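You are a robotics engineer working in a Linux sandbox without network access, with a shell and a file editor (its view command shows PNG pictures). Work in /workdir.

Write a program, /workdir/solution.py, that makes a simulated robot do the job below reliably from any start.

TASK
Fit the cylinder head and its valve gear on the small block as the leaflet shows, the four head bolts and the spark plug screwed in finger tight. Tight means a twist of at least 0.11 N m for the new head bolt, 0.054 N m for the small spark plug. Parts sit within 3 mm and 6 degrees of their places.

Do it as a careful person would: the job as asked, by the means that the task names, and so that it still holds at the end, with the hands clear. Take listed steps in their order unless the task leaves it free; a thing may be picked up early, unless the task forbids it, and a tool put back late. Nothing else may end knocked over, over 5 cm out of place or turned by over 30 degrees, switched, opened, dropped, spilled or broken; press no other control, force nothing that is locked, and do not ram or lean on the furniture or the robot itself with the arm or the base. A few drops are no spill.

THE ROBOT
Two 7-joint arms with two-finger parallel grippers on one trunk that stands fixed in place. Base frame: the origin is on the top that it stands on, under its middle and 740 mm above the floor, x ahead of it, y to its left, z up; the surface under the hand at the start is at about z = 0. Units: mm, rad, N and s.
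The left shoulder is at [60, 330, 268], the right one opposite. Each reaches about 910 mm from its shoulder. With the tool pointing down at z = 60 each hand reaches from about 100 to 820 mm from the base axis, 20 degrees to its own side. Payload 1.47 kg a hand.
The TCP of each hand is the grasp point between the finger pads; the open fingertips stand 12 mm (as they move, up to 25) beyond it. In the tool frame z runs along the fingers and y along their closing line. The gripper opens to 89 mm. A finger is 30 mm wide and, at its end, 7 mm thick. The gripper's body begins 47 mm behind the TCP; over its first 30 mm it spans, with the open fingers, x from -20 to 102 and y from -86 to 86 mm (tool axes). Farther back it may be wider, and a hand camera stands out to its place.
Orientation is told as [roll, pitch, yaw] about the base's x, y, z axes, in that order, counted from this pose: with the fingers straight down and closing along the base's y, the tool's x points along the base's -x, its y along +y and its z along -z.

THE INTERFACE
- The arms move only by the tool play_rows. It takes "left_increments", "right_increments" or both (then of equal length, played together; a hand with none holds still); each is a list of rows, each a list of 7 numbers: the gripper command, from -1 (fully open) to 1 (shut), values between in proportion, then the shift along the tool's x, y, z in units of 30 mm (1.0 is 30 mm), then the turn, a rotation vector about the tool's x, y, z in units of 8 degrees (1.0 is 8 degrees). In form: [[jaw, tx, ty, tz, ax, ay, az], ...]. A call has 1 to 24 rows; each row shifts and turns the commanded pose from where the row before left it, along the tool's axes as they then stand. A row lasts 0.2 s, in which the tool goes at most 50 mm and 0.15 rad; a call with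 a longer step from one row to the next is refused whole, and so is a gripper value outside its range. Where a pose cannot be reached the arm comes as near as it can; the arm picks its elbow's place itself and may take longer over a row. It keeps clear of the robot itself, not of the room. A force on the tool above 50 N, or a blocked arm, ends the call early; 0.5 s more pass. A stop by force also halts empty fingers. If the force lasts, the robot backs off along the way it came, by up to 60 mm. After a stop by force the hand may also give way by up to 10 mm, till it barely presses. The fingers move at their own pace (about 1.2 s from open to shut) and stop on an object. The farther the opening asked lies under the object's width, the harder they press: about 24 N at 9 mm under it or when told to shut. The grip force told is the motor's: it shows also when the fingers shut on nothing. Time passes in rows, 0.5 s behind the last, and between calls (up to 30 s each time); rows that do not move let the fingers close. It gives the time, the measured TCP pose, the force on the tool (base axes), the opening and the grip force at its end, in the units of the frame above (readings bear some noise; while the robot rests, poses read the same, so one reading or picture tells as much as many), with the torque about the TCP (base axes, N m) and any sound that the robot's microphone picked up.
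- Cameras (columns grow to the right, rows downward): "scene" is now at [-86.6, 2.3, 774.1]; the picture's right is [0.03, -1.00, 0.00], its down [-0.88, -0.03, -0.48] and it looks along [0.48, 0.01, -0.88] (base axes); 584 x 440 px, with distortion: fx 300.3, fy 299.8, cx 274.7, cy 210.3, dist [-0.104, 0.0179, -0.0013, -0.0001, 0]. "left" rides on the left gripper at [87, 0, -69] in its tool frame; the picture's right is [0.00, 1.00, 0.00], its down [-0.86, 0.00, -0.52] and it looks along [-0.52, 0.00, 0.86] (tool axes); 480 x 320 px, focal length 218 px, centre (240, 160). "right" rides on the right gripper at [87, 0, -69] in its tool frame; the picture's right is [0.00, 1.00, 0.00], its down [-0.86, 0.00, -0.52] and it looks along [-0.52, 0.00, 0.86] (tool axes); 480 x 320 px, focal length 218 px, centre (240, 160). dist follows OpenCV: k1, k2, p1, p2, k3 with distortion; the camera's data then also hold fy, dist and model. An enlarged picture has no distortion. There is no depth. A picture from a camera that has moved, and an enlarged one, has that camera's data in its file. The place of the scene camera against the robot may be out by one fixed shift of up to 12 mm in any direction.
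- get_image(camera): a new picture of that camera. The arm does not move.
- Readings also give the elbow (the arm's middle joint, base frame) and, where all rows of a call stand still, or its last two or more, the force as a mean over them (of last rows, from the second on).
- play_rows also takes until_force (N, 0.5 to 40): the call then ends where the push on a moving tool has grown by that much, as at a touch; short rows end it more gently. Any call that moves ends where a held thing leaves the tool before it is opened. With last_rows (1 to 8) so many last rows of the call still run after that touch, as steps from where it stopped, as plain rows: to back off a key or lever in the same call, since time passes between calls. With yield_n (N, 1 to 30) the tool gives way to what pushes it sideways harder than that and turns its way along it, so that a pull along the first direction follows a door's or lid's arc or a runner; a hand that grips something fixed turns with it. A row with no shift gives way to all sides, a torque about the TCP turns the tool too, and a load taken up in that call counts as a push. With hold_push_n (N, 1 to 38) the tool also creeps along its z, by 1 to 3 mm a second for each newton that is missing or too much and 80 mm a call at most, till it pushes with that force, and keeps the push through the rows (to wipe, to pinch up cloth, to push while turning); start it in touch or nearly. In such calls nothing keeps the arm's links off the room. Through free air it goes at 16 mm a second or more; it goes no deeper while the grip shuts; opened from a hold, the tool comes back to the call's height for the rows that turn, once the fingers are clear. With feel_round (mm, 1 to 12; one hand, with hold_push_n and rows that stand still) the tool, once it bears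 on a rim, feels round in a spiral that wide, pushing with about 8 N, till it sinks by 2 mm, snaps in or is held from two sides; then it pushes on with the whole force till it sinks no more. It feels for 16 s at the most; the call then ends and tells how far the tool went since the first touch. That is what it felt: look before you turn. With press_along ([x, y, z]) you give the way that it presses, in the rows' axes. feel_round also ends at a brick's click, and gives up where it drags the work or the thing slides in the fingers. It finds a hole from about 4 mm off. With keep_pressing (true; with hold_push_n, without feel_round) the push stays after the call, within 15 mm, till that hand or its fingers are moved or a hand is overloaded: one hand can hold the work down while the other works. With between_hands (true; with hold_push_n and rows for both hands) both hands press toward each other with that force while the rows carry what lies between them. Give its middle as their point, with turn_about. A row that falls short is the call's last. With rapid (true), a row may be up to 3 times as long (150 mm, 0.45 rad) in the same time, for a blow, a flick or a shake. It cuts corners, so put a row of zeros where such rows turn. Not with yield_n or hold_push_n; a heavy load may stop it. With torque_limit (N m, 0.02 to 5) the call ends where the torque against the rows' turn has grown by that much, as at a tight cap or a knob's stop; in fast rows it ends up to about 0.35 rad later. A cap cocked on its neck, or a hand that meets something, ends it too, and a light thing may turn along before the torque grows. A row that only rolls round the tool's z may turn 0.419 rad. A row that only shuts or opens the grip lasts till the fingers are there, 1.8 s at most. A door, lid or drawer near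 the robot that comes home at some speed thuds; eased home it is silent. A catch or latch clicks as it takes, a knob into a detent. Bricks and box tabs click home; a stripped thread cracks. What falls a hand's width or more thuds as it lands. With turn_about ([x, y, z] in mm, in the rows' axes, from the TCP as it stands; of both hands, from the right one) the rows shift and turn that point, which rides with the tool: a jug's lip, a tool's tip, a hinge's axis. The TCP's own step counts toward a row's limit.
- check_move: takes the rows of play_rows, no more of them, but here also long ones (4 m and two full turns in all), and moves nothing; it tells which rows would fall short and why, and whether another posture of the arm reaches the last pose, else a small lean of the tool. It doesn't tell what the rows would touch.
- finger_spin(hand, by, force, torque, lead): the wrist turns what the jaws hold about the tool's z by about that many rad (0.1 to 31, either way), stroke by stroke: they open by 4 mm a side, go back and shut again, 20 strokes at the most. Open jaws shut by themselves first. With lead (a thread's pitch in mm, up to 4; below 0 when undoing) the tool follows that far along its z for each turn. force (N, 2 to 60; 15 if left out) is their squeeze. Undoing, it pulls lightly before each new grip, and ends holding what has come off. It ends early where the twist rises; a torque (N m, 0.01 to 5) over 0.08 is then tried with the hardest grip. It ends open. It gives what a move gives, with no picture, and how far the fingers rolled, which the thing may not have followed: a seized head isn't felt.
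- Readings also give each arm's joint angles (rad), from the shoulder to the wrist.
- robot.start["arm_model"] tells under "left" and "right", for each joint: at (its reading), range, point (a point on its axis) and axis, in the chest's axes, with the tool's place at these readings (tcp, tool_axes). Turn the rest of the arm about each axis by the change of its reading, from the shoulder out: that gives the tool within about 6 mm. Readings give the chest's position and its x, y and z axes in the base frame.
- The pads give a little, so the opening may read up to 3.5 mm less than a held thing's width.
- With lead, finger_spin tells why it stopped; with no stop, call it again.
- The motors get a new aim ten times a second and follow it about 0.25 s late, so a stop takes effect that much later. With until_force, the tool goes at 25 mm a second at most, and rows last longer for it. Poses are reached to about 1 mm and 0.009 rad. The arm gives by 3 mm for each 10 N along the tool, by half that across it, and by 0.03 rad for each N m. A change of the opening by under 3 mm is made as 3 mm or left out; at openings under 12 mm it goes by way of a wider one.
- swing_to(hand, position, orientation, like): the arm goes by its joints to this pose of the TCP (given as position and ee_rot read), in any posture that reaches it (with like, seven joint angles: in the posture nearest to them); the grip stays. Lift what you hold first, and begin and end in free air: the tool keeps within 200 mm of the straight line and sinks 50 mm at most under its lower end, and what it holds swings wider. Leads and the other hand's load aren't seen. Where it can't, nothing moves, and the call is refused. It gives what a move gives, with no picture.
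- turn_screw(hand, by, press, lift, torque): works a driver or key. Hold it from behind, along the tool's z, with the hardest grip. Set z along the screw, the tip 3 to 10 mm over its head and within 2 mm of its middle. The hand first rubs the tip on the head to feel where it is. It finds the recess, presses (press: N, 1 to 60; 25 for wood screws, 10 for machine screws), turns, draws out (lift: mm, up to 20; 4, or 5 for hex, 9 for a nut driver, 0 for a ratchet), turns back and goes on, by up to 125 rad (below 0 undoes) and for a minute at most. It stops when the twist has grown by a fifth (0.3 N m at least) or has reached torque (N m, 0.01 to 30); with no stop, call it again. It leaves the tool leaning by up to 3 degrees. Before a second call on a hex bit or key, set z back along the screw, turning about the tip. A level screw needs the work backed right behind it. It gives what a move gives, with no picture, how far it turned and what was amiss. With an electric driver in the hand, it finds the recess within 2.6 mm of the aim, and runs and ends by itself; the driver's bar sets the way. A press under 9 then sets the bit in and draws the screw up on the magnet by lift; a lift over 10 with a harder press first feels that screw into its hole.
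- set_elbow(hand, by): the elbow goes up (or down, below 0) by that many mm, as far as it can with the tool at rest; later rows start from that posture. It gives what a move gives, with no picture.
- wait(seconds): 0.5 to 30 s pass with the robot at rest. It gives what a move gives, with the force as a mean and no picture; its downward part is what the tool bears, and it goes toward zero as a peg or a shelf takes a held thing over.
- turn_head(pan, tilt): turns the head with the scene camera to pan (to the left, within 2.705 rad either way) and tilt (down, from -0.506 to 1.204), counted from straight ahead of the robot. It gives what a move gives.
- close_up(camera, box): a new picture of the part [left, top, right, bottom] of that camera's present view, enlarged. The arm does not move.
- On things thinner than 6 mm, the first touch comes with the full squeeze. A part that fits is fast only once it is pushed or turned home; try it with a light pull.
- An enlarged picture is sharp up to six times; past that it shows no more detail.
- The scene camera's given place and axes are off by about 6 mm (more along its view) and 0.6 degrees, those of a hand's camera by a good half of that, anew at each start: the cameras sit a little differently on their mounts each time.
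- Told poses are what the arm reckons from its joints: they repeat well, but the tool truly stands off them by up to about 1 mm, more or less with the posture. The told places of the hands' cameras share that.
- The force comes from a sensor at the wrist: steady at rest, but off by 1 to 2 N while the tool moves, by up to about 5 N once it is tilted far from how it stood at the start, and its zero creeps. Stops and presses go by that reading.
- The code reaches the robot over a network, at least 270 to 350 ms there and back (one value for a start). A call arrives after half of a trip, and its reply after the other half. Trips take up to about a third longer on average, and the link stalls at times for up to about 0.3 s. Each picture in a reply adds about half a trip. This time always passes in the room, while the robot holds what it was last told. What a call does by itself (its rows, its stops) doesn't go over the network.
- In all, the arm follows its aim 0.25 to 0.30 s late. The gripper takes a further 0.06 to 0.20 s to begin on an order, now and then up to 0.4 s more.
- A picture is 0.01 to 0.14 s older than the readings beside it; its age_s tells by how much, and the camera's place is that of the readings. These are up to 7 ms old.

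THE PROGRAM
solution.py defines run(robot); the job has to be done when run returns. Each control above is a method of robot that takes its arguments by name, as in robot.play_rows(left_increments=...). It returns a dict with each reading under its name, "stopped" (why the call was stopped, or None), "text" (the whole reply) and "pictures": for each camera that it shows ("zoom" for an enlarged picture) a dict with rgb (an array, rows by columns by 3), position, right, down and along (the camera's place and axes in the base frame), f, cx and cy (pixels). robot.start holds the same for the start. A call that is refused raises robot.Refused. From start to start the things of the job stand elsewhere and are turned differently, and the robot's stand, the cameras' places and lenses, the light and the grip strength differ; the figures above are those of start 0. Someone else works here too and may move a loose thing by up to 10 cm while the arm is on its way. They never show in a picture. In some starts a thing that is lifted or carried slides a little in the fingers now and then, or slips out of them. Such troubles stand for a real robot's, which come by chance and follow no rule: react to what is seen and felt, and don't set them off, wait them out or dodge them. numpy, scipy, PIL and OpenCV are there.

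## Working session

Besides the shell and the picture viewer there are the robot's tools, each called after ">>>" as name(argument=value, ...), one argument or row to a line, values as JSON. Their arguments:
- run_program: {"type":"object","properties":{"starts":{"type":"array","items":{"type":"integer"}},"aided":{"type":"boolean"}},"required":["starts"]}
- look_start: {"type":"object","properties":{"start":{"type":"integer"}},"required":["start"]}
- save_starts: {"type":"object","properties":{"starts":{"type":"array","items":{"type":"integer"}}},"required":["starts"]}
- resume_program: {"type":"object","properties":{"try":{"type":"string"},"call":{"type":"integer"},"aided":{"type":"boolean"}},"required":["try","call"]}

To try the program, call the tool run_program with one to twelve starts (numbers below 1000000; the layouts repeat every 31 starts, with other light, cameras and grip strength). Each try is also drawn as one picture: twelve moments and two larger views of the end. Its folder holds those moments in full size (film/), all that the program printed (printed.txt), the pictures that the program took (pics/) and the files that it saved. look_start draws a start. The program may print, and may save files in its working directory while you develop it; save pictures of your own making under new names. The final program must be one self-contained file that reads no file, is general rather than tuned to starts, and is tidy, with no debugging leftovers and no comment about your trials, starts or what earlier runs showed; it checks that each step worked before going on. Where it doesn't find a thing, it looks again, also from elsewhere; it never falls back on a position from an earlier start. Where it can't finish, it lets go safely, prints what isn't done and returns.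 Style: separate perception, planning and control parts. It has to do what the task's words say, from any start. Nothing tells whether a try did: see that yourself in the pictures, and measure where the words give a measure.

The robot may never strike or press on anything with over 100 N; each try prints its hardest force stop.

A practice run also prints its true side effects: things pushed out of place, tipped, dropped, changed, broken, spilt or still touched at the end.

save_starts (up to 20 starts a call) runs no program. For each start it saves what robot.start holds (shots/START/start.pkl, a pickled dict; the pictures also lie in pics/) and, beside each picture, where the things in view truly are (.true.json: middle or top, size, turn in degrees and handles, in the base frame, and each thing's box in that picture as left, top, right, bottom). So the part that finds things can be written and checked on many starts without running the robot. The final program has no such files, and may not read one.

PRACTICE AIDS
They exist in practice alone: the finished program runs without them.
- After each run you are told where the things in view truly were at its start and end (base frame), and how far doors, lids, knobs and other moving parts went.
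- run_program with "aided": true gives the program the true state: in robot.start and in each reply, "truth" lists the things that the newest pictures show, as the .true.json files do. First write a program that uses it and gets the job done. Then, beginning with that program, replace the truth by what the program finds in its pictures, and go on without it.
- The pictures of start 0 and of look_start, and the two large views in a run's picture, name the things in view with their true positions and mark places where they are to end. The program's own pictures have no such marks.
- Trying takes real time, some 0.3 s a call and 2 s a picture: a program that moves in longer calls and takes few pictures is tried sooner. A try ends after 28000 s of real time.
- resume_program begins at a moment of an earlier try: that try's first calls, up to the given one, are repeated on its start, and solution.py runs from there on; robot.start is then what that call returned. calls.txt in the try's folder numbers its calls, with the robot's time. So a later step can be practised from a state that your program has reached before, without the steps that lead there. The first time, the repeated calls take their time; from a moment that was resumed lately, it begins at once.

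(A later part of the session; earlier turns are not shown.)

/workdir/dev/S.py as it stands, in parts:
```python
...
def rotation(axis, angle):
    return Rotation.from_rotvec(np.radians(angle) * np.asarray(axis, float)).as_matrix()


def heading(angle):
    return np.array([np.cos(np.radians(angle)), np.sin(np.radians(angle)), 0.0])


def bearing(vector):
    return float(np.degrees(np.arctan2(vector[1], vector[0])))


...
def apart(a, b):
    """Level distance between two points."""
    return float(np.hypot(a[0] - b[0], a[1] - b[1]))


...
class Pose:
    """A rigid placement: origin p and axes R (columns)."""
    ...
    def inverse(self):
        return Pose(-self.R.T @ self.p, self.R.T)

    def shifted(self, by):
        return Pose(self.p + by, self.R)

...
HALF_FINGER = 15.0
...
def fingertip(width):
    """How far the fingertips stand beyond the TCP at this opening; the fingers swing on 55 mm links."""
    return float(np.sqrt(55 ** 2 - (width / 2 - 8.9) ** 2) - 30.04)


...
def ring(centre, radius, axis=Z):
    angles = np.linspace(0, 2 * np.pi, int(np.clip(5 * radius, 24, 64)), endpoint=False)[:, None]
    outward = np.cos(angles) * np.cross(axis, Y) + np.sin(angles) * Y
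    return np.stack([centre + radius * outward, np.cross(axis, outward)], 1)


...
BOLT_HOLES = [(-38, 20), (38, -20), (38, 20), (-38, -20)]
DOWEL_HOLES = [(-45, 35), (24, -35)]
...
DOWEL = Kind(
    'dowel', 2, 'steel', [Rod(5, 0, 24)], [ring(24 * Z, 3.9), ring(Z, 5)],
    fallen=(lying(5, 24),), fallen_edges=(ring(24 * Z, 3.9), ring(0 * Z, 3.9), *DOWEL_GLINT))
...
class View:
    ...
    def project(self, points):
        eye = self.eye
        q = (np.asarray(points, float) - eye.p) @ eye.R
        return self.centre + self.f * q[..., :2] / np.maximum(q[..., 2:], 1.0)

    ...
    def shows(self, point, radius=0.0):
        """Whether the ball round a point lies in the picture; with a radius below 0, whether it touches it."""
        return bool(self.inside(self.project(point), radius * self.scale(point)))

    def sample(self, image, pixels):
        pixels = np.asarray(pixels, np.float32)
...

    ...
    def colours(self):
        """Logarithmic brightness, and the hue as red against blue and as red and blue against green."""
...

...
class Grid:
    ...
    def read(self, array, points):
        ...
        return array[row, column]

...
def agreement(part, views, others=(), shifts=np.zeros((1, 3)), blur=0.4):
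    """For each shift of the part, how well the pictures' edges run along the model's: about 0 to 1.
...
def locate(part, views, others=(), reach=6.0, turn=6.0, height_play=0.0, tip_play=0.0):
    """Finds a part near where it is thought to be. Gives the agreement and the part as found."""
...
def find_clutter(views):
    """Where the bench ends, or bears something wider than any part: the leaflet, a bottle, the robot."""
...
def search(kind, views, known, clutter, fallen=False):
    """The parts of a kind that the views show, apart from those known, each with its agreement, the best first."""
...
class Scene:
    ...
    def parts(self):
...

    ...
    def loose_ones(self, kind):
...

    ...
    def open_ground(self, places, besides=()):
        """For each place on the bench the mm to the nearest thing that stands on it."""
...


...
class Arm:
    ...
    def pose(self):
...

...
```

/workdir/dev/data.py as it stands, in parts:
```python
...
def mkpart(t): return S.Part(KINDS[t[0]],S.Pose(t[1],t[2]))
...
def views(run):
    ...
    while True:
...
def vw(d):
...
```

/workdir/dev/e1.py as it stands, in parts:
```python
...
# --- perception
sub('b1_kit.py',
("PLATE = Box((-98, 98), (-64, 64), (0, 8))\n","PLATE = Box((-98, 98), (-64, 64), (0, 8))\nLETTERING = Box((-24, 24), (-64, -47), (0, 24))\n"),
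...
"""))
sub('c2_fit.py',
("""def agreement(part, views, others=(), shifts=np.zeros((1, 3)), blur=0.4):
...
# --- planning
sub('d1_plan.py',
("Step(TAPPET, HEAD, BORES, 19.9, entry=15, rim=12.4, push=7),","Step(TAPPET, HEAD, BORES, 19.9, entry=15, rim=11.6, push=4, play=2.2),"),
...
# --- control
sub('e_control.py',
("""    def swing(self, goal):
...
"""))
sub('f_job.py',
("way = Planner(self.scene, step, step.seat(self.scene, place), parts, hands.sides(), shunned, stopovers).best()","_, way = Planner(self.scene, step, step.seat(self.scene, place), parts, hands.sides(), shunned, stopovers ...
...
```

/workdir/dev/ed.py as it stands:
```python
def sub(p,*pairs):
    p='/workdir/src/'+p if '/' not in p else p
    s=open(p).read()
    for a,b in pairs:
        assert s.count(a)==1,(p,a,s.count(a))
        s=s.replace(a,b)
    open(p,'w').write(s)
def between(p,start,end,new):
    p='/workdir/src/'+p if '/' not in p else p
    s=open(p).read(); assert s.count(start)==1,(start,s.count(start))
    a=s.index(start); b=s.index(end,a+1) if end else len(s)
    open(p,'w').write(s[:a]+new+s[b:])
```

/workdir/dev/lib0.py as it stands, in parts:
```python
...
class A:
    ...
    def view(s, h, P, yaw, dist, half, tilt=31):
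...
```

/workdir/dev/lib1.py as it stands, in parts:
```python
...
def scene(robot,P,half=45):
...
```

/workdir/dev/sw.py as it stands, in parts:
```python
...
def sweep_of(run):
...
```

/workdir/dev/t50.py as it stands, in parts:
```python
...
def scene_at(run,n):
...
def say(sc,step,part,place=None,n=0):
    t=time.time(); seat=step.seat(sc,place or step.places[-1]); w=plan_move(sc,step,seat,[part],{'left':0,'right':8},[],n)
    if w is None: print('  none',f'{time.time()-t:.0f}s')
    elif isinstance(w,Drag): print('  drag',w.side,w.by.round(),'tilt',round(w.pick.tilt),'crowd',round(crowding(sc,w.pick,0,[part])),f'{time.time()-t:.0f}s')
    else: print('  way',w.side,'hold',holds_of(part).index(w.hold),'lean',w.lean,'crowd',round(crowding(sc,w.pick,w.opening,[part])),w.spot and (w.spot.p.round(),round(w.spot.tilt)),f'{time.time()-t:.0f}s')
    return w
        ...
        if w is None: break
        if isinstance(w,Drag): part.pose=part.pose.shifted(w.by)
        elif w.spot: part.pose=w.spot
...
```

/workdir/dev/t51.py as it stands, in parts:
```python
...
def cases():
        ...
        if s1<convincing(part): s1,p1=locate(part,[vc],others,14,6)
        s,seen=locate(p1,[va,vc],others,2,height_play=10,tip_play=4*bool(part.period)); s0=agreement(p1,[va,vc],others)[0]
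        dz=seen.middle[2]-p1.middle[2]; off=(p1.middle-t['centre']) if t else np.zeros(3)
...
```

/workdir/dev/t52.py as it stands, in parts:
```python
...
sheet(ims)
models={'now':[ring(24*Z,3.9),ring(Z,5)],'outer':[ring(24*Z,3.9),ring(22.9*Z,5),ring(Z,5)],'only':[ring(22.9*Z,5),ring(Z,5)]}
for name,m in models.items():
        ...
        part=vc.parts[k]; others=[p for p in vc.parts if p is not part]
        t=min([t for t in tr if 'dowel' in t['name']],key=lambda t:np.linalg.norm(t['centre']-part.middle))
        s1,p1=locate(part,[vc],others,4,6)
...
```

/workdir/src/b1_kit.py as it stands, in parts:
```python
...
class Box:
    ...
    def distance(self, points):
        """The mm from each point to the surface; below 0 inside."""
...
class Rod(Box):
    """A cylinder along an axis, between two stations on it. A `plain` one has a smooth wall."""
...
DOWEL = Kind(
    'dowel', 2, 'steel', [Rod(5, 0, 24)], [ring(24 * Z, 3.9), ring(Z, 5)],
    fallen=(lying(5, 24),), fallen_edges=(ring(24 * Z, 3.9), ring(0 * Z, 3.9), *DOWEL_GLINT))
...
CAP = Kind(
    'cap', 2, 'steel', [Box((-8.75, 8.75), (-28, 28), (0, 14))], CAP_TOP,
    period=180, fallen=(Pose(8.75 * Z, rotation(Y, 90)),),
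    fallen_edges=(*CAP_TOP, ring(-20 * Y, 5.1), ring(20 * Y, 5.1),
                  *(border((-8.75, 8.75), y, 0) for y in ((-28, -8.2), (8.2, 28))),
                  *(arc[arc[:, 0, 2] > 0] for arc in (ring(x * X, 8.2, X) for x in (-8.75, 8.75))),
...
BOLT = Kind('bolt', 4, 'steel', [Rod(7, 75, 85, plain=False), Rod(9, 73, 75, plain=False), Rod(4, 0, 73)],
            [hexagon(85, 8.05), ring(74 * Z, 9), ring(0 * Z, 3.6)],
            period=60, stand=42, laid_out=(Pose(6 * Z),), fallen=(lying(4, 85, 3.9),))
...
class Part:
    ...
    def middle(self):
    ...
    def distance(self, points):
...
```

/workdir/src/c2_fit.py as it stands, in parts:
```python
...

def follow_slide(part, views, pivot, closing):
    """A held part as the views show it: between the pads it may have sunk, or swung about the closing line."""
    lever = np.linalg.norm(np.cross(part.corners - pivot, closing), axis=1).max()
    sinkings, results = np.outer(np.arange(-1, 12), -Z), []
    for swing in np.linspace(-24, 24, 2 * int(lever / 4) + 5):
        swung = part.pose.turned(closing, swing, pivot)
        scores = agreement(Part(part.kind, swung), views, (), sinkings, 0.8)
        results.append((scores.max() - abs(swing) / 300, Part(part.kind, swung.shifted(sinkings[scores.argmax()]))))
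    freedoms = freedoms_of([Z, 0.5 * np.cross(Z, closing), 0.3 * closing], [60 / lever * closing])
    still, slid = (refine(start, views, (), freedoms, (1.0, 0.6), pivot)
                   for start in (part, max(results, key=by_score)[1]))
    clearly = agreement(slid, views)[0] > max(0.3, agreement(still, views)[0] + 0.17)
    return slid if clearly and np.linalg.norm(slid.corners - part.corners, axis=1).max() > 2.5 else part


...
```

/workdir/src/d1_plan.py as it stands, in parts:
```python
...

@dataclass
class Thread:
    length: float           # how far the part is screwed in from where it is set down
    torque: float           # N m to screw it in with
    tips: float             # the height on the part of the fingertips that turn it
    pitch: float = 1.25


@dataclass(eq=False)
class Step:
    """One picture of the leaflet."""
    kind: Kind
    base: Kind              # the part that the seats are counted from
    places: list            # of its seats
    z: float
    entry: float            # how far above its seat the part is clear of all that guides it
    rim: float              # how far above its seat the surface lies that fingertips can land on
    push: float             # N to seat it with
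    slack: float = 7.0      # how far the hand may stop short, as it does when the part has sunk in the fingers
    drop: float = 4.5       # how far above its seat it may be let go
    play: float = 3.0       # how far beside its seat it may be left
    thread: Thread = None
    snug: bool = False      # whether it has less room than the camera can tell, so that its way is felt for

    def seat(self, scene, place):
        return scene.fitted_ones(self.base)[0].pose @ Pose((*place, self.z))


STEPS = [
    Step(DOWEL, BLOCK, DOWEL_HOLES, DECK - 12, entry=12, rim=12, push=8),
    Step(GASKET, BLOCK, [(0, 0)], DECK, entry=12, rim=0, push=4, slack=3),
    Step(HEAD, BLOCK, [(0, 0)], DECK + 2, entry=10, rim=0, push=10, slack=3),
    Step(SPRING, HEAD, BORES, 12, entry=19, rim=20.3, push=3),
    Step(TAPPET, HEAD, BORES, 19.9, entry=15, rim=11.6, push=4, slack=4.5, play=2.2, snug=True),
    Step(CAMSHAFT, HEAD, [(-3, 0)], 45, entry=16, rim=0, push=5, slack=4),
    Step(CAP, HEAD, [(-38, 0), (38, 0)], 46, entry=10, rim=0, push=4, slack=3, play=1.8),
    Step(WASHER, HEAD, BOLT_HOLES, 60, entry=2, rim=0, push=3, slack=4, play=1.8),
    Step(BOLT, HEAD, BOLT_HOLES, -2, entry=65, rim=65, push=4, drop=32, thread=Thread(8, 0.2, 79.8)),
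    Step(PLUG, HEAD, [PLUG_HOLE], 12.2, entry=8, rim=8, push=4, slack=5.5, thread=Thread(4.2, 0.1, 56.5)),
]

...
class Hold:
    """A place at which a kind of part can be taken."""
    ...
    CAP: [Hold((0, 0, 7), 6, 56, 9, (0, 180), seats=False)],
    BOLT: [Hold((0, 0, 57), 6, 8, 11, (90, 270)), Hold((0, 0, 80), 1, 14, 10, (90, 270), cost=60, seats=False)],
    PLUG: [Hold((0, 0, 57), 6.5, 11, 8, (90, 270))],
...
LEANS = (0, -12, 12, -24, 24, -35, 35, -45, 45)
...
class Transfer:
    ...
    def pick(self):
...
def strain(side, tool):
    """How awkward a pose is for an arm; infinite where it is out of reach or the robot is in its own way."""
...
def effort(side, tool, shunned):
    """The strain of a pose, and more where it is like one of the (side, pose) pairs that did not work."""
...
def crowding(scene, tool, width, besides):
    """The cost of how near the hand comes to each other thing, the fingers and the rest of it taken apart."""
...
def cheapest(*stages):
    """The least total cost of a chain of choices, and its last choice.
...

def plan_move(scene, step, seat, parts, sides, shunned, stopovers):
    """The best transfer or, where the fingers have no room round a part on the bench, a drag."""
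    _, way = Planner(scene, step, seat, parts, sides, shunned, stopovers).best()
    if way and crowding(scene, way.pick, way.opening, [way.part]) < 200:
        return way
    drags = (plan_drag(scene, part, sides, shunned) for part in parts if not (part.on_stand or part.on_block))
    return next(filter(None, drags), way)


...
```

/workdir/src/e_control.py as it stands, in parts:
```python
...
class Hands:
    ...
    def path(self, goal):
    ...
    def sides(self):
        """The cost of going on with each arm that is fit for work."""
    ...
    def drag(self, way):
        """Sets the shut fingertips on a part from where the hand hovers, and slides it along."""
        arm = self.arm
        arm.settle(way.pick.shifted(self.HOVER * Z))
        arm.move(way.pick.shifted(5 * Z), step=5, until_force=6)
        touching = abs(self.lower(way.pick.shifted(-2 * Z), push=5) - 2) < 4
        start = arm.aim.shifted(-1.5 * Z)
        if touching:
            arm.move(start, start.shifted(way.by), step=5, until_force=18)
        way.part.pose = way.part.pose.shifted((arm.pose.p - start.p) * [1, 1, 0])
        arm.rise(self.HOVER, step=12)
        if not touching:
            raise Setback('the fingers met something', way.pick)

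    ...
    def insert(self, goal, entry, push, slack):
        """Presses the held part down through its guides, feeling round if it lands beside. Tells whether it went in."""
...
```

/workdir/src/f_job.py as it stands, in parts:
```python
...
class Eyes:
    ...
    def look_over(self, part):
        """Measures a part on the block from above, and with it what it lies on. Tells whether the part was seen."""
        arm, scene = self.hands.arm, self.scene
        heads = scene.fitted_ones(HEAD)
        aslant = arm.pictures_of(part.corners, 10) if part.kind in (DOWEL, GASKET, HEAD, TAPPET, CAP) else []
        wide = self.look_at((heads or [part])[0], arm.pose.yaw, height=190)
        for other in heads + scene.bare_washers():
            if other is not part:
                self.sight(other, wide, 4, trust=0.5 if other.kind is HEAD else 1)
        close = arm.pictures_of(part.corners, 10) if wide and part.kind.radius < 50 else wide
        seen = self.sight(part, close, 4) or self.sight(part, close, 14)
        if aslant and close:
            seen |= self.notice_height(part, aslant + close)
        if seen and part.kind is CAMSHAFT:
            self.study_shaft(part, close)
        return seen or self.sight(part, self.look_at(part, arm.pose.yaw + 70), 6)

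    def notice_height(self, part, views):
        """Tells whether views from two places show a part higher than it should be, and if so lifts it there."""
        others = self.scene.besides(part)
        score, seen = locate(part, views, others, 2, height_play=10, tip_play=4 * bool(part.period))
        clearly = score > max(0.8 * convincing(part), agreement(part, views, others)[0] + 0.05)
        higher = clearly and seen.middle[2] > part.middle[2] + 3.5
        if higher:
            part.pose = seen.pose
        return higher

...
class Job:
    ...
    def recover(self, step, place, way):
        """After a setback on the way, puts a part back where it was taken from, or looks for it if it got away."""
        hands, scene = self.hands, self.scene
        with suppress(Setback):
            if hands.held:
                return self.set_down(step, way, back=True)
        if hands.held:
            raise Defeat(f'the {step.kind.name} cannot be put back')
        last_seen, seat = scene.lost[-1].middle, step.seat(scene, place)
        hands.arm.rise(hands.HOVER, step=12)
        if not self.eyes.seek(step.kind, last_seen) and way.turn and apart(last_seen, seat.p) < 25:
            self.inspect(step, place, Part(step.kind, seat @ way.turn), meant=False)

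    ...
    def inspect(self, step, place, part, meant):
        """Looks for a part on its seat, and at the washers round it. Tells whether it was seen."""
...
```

View /workdir/pics/m.png

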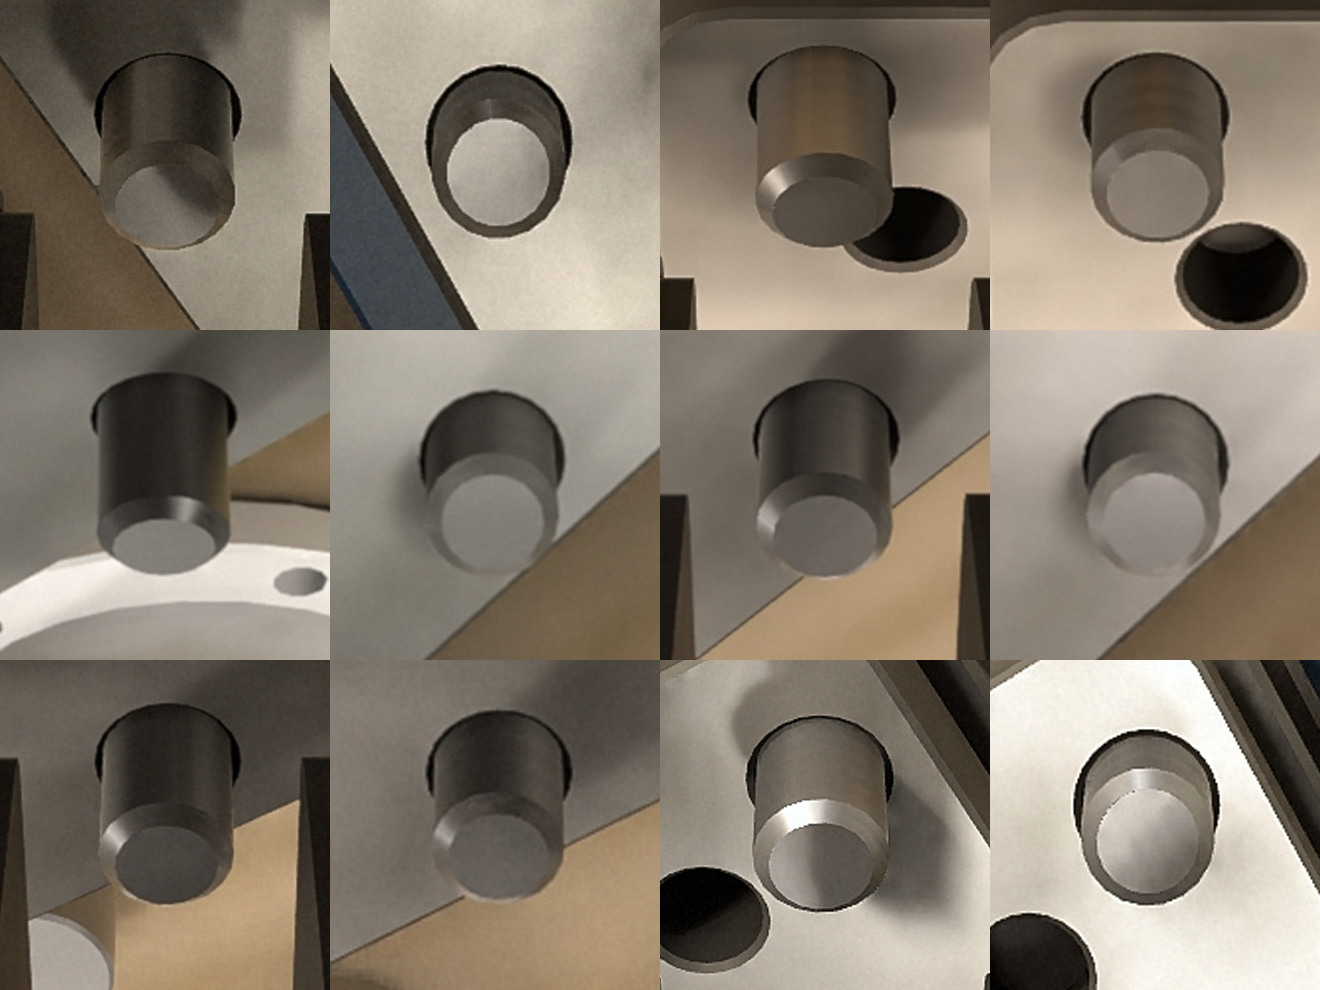

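```bash
cd /workdir/dev; python3 - <<'E'
s=open('t52.py').read()
s=s.replace("""        t=min([t for t in tr if 'dowel' in t['name']],key=lambda t:np.linalg.norm(t['centre']-part.middle))""","""        t=min([t for t in tr if 'dowel' in t['name']],key=lambda t:np.linalg.norm(t['centre']-part.middle),default=dict(centre=part.middle))
        if apart(t['centre'],part.middle)>5: t=dict(centre=part.middle)""")
s=s.replace("""'only':[ring(22.9*Z,5),ring(Z,5)]}""","""'outer2':[ring(24*Z,3.8),ring(22.8*Z,4.95),ring(Z,5)],'only':[ring(22.9*Z,5),ring(Z,5)]}""")
open('t52.py','w').write(s)
E
python3 t52.py
```

```text
44
now s1 s0 gain dz hi-s0 err ghost
[[ 0.45  0.43 -0.06  0.17 -0.37  0.16  0.12]
 [ 0.6   0.5   0.01  0.48 -0.21  0.2   0.48]
 [ 0.82  0.59  0.08  1.3  -0.1   0.56  0.58]
 [ 0.99  0.73  0.17  1.84  0.01  1.28  0.71]
 [ 0.99  0.89  0.3  10.16  0.2   1.82  0.77]]
outer s1 s0 gain dz hi-s0 err ghost
[[ 0.51  0.4  -0.02  0.42 -0.31  0.12  0.07]
 [ 0.62  0.47  0.02  0.67 -0.2   0.22  0.6 ]
 [ 0.81  0.57  0.1   1.21 -0.08  0.73  0.74]
 [ 0.91  0.7   0.16  1.8   0.03  1.32  0.79]
 [ 0.95  0.78  0.26  4.84  0.1   2.08  0.83]]
outer2 s1 s0 gain dz hi-s0 err ghost
[[ 0.53  0.41 -0.01 -0.1  -0.28  0.14  0.09]
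 [ 0.6   0.5   0.02  0.65 -0.21  0.21  0.6 ]
 [ 0.83  0.59  0.08  1.24 -0.11  0.63  0.73]
 [ 0.93  0.7   0.18  1.76  0.    1.32  0.78]
 [ 0.94  0.79  0.29  2.1   0.12  2.08  0.81]]
only s1 s0 gain dz hi-s0 err ghost
[[ 0.41  0.3  -0.25 -8.82 -0.19  0.09  0.3 ]
 [ 0.58  0.39 -0.16 -1.85 -0.12  0.23  0.7 ]
 [ 0.72  0.54  0.01  2.94  0.02  0.94  0.95]
 [ 0.81  0.63  0.15  9.89  0.16  2.25  0.97]
 [ 0.85  0.72  0.37 11.28  0.25  3.71  1.  ]]
```

```bash
cd /workdir/dev; cat t13.py | head -30; cat sw.py; cat > t53.py <<'E'
from t51 import *
C=[c for c in cases() if mkpart(c[4]['parts'][c[2]]).kind is DOWEL]
rows=[]
def lum(v,p,r=2):
    pts=p+np.array([[0,0,0],[r,0,0],[-r,0,0],[0,r,0],[0,-r,0]]); return v.sample(v.colours()[0],v.project(pts[None])).mean()
for run,n,k,a,c in C:
    vc=vw(c); part=vc.parts[k]; others=[p for p in vc.parts if p is not part]
    s1,p1=locate(part,[vc],others,4,6); wide=vw(views(run)[n+1]) if 0 else vc
    b=vc.parts[0].pose; h=min(BOLT_HOLES,key=lambda h:apart(b([*h,0]),part.middle))
    rows.append((lum(vc,p1.pose([0,0,24])),lum(vc,b([*h,80])) if vc.shows(b([*h,80]),3) else np.nan))
rows=np.array(rows); print(np.sort(rows[:,0]).round(1)); print(np.sort(rows[:,1]).round(1))
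# empty dowel holes in calibration views
out=[]
for run in sorted({c[0] for c in C}):
    V=views(run); r=[]
    for n,d in V.items():
        if 'calibrate' in d['who'] and len(r)<8:
            v=vw(d); b=vw(V[max(V)]).parts[0].pose; v.camera.mount=vw([x for x in V.values() if x['side']==d['side']][-1]).camera.mount
            for h in DOWEL_HOLES:
                if v.shows(b([*h,80]),5): r.append(lum(v,b([*h,80])))
    out.append((round(min(r),1),round(max(r),1)))
print(out)
E
python3 t53.py
```

```text
import sys; sys.path.insert(0,'/workdir/dev')
from data import *
from S import *
import S
def scene_of(s):
    f=f'/tmp/scene{s}.pkl'
    sc=Scene()
    if os.path.exists(f):
        b,l,sc.clutter,sc.relief=pickle.load(open(f,'rb')); sc.block=mkpart(b); sc.loose=[mkpart(x) for x in l]; return sc
    d=calibrated(s); sc.find_block(d['views']); sc.take_stock(d['views'])
    dp=lambda p:(p.kind.name,p.pose.p,p.pose.R)
    pickle.dump((dp(sc.block),[dp(p) for p in sc.loose],sc.clutter,sc.relief),open(f,'wb'))
    for p in sc.loose:
        tr=[np.array(x['centre']) for x in d['truth'] if NAMES[p.kind.name] in x['name']]
        if len(tr)>=p.kind.count and min(apart(p.middle,c) for c in tr)>3: print('WRONG',p.kind.name,p.middle)
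    return sc
last=[0]
def cheap(*stages):
    from heapq import heappop,heappush
    queue, serial = [(0.0, 0, 0, None)], 0
    while queue:
        cost, _, depth, choice = heappop(queue)
        if depth == len(stages): last[0]=cost; return choice
        for extra, option in stages[depth](choice):
            if np.isfinite(extra): serial += 1; heappush(queue, (cost + extra, serial, depth + 1, option))

if __name__=='__main__':
  for s in map(int,sys.argv[1:]):
    t=time.time(); sc=scene_of(s); print('==',s,len(sc.loose),sc.block.pose.p.round(),f'{time.time()-t:.0f}s'); side='left'; row=''
    for step in STEPS:
from data import *
from S import *
def sweep_of(run):
    V=views(run); cams={}
    for d in V.values():
        if 'calibrate' not in d['who'] and 'sweep_bench' not in d['who'] and d['side'] not in cams: cams[d['side']]=Camera(Pose(**d['mount']),d['wood'])
    for d in V.values():
        if d['wood'] is not None and d['side'] not in cams: cams[d['side']]=Camera(Pose(),d['wood'])
    out=[]; truth={}
    for d in V.values():
        if 'get_bearings' in d['who']:
            for t in d['truth']: truth[t['name'],tuple(t['centre'])]=t
            if 'sweep_bench' in d['who']: v=vw(d); v.camera=cams[d['side']]; out.append(v)
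        else: block=mkpart(d['parts'][0]); break
    return out,list(truth.values()),block,V
[4.5 4.6 4.8 4.9 4.9 5.  5.  5.  5.  5.  5.1 5.1 5.1 5.1 5.1 5.2 5.2 5.2 5.2 5.2 5.2 5.2 5.2 5.2 5.3 5.3 5.3 5.3 5.3 5.3 5.3 5.4 5.4 5.4 5.4 5.4 5.4 5.4 5.4
 5.4 5.5 5.5 5.5 5.6]
[2.2 2.2 2.3 2.4 2.5 2.5 2.6 2.6 2.7 2.7 2.8 3.  3.  3.  3.1 3.1 3.1 3.1 3.1 3.2 3.2 3.3 3.4 3.5 3.5 3.6 3.7 3.7 3.8 3.8 3.8 3.8 3.9 3.9 4.  4.  4.1 4.1 nan
 nan nan nan nan nan]
[(np.float32(2.4), np.float32(4.1)), (np.float32(2.3), np.float32(3.8)), (np.float32(2.2), np.float32(3.8)), (np.float32(3.7), np.float32(5.1)), (np.float32(2.2), np.float32(3.9)), (np.float32(2.0), np.float32(4.1)), (np.float32(2.3), np.float32(3.8)), (np.float32(2.4), np.float32(3.7)), (np.float32(2.3), np.float32(4.3)), (np.float32(2.1), np.float32(3.7)), (np.float32(2.6), np.float32(4.2)), (np.float32(2.4), np.float32(3.1)), (np.float32(2.3), np.float32(3.8)), (np.float32(2.2), np.float32(3.8)), (np.float32(2.2), np.float32(4.0)), (np.float32(2.6), np.float32(4.0)), (np.float32(2.6), np.float32(3.1)), (np.float32(2.1), np.float32(4.0)), (np.float32(2.5), np.float32(3.8)), (np.float32(2.0), np.float32(3.7)), (np.float32(2.5), np.float32(3.8)), (np.float32(2.1), np.float32(4.1)), (np.float32(2.1), np.float32(3.8)), (np.float32(2.1), np.float32(3.8))]
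```

```bash
cd /workdir; python3 - <<'E'
import sys; sys.path.insert(0,'/workdir/dev')
from ed import *
sub('d1_plan.py',(", Hold((0, 0, 80), 1, 14, 10, (90, 270), cost=60, seats=False)],","],"))
sub('b1_kit.py',("""[Rod(5, 0, 24)], [ring(24 * Z, 3.9), ring(Z, 5)],""","""[Rod(5, 0, 24)], [ring(24 * Z, 3.8), ring(22.8 * Z, 4.95), ring(Z, 5)],"""))
between('d1_plan.py','@dataclass\nclass Drag:','def plan_move(','''@dataclass
class Drag:
    """A way to draw a part out of a tight place, under the shut fingertips."""
    side: str
    part: Part
    pick: Pose              # the tool as it touches the part
    by: np.ndarray          # how far the tool goes
    share: float            # how much of that the part goes: half where it rolls
    opening: int = 0


def plan_drag(scene, part, sides, shunned):
    """The easiest drag to more room. A round part slides along its axis, or rolls a short way across it."""
    column = part.middle + np.outer(np.arange(0, 30, 0.5), Z)
    top, axis = column[part.distance(column) < 0.3][-1], part.pose.R[:, 2]
    is_round = part.on_side and part.kind is not CAP

    def room(by):
        return scene.open_ground(part.corners + by, [part]).min()

    def strokes(_):
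        now = room(0)
        for angle in bearing(axis) + np.arange(0, 360, 90 if is_round else 20):
            rolls = is_round and abs(heading(angle) @ axis) < 0.5
            for length in (11, 17, 23) if rolls else range(10, 171, 10):
                then = room(length * heading(angle))
                if then < min(now, 2) - 4:
                    break
                if then > now + 7:
                    yield length / 4 + 4 * max(0, 30 - then), (length * heading(angle), 0.5 if rolls else 1.0)

    def touches(stroke):
        move, share = stroke
        by = move / share
        for side, yaw, lean, shift in product(sides, range(0, 360, 30), LEANS[:5], (-11, -5, 0, 5, 11)):
            tips = Pose.tool(top, bearing(move) + yaw) @ Pose(R=rotation(Y, lean)) @ Pose(-shift * X)
            tool = tips @ Pose(-fingertip(0) * Z)
            stays_under = (abs(tips.inverse()(top + move - by)) < (13, 5, 1)).all()
            if stays_under and tips(HALF_FINGER * np.array([X, -X]))[:, 2].min() > part.middle[2]:
                cost = sides[side] + (lean / 4) ** 2 + (shift / 3) ** 2 + strain(side, tool.shifted(by))
                yield cost + effort(side, tool, shunned), Drag(side, part, tool, by, share)

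    def passages(drag):
        tools = (drag.pick.shifted(share * drag.by) for share in (0, 0.3, 0.6, 1))
        yield sum(crowding(scene, tool, 0, [part]) for tool in tools) / 2, drag

    return cheapest(strokes, touches, passages)[1]


''')
sub('e_control.py',("way.part.pose.shifted((arm.pose.p - start.p) * [1, 1, 0])","way.part.pose.shifted(way.share * (arm.pose.p - start.p) * [1, 1, 0])"),
 ("and slides it along.","and draws it along."))
sub('c2_fit.py',("def follow_slide(",'''def looks_like_hole(point, views):
    return any(view.sample(view.colours()[0], view.project(point[None, None])).item() < 4.3 for view in views)


def follow_slide('''))
sub('f_job.py',("""        if aslant and close:
            seen |=""","""        if part.kind is DOWEL and looks_like_hole(part.pose(24 * Z), close):
            return False
        if aslant and close:
            seen |="""),
("""and way.turn and apart(last_seen, seat.p) < 25:
            self.inspect(step, place, Part(step.kind, seat @ way.turn), meant=False)""","""and apart(last_seen, seat.p) < 25:
            self.inspect(step, place, Part(step.kind, seat @ (way.turn or Pose())), meant=False)"""))
s=open('dev/t50.py').read()
s=s.replace("part.pose.shifted(w.by)","part.pose.shifted(w.by*w.share)").replace("w.by.round(),","w.by.round(),w.share,")
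open('dev/t50.py','w').write(s)
E
cat > /tmp/t.py <<'E'
import sys; sys.path.insert(0,'/workdir/dev')
from t50 import *
sc,V=scene_at('032_start38',417); part=sc.loose_ones(BOLT)[-1]; step=STEPS[8]
for i in range(6):
    w=say(sc,step,part,n=0)
    if w is None: break
    if isinstance(w,Drag): part.pose=part.pose.shifted(w.by*w.share)
    elif w.spot: part.pose=w.spot
    else: break
E
python3 /tmp/t.py
cat > dev/t54.py <<'E'
from sw import *
old=np.vstack([ring(24*Z,3.9),ring(Z,5)]); new=DOWEL.edges
runs=[p.split('/')[-2] for p in sorted(glob.glob('/workdir/runs/03[02]*/views.pkl'))]
for run in runs[int(sys.argv[1])::2]:
    vs,tr,block,V=sweep_of(run); parts=vw(next(d for d in V.values() if 'get_bearings' not in d['who'])).parts
    known=[p for p in parts if p.kind is not DOWEL]; cl=find_clutter(vs); T=[t['centre'] for t in tr if 'dowel' in t['name']]; row=run
    for e in (old,new):
        DOWEL.edges=e; r=search(DOWEL,vs,known,cl)[:4]
        row+=' | '+' '.join(f"{s:.2f}{'*' if any(apart(p.middle,c)<3 for c in T) else ' '}" for s,p in r)
    print(row,flush=True)
E
cd dev; for i in 0 1; do python3 t54.py $i > /tmp/o$i.txt & done; wait; cat /tmp/o0.txt /tmp/o1.txt
```

```text
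  drag left [22.  2.  0.] 0.5 tilt 0 crowd 775 1s
  drag left [22.  2.  0.] 0.5 tilt 0 crowd 230 1s
  drag left [22.  2.  0.] 0.5 tilt 0 crowd 10 0s
  way left hold 0 lean 45 crowd 44 None 1s
030_start10 | 0.74* 0.66* 0.39  0.37  | 0.71* 0.65* 0.48  0.32 
030_start19 | 0.76* 0.59* 0.17  0.09  | 0.71* 0.60* 0.12  0.12 
030_start20 | 0.72* 0.68* 0.39  0.26  | 0.72* 0.62* 0.36  0.31 
030_start37 | 0.60* 0.55* 0.25  0.18  | 0.58* 0.53* 0.20  0.18 
030_start42 | 0.89* 0.70* 0.33  0.22  | 0.84* 0.71* 0.30  0.21 
030_start5 | 0.72* 0.63* 0.23  0.15  | 0.68* 0.61* 0.23  0.16 
032_start18 | 0.76* 0.75* 0.23  0.21  | 0.77* 0.67* 0.28  0.22 
032_start34 | 0.79* 0.71* 0.11  0.08  | 0.73* 0.69* 0.14  0.07 
032_start38 | 0.70* 0.68* 0.24  0.14  | 0.75* 0.67* 0.19  0.19 
032_start40 | 0.70* 0.68* 0.22  0.02  | 0.67* 0.64* 0.21  0.04 
032_start45 | 0.69* 0.15  0.14  0.12  | 0.65* 0.14  0.13  0.11 
032_start47 | 0.81* 0.71* 0.31  0.18  | 0.75* 0.59* 0.29  0.18 
030_start18 | 0.73  0.66* 0.23  0.08  | 0.73  0.63* 0.25  0.12 
030_start2 | 0.75* 0.45  0.39  0.26  | 0.72* 0.46  0.37  0.32 
030_start3 | 0.79* 0.57* 0.33  0.23  | 0.72* 0.53* 0.31  0.23 
030_start4 | 0.72* 0.67* 0.12  0.11  | 0.69* 0.67* 0.12  0.10 
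030_start44 | 0.78* 0.74* 0.32  0.23  | 0.74* 0.70* 0.32  0.21 
030_start7 | 0.78* 0.72* 0.07  -0.01  | 0.77* 0.73* 0.09  0.00 
032_start33 | 0.74* 0.70* 0.31  0.25  | 0.72* 0.62* 0.34  0.33 
032_start36 | 0.70* 0.68* 0.24  0.18  | 0.66* 0.65* 0.22  0.14 
032_start39 | 0.65* 0.57* 0.21  0.18  | 0.57* 0.55* 0.21  0.20 
032_start43 | 0.79* 0.65* 0.37  0.29  | 0.76* 0.62* 0.60  0.34 
032_start46 | 0.72* 0.71* 0.48  0.18  | 0.70* 0.70* 0.47  0.21 
032_start50 | 0.76* 0.73* 0.20  0.10  | 0.72* 0.69* 0.22  0.06 
```

```bash
cd /workdir; python3 - <<'E'
import sys; sys.path.insert(0,'/workdir/dev')
from ed import *
sub('b1_kit.py',("""[ring(24 * Z, 3.8), ring(22.8 * Z, 4.95), ring(Z, 5)],""","""[ring(24 * Z, 3.9), ring(Z, 5)],"""))
sub('f_job.py',("agreement(part, views, others)[0] + 0.05)","locate(part, views, others, 2)[0] + 0.05)"))
s=open('dev/t51.py').read()
s=s.replace("s0=agreement(p1,[va,vc],others)[0]","s0=locate(p1,[va,vc],others,2)[0]")
open('dev/t51.py','w').write(s)
E
cd dev; for i in 0 1; do python3 t51.py $i dowel > /tmp/o$i.txt & done; wait; cat /tmp/o0.txt /tmp/o1.txt; cd ..; python3 dev/mock.py 2; tail -1 /tmp/mock/log.txt
```

```text
104
030_start5 65 dowel s1 0.70 s0 0.61 s 0.63 dz 1.3 [-1.8  0.4  0. ]
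032_start38 78 dowel s1 0.51 s0 0.55 s 0.55 dz 0.2 [ 0.8 -0.5  0. ]
104
030_start3 74 dowel s1 0.98 s0 0.55 s 0.70 dz 2.1 [0.1 0.2 0. ]
030_start5 73 dowel s1 0.46 s0 0.47 s 0.50 dz 0.5 [0.4 0.1 0. ]
032_start36 179 dowel s1 0.58 s0 0.50 s 0.51 dz 0.3 [ 0.7  1.6 -0. ]
032_start50 78 dowel s1 0.57 s0 0.58 s 0.51 dz 10.2 [-0.8  0.   0. ]
 694   413   27 END []
```

```bash
cd /workdir; cp -r src old/src_033; python3 dev/data.py dev/x_log.py; python3 -c "import ast;ast.parse(open('solution.py').read())"
```

```text
(no output)
```

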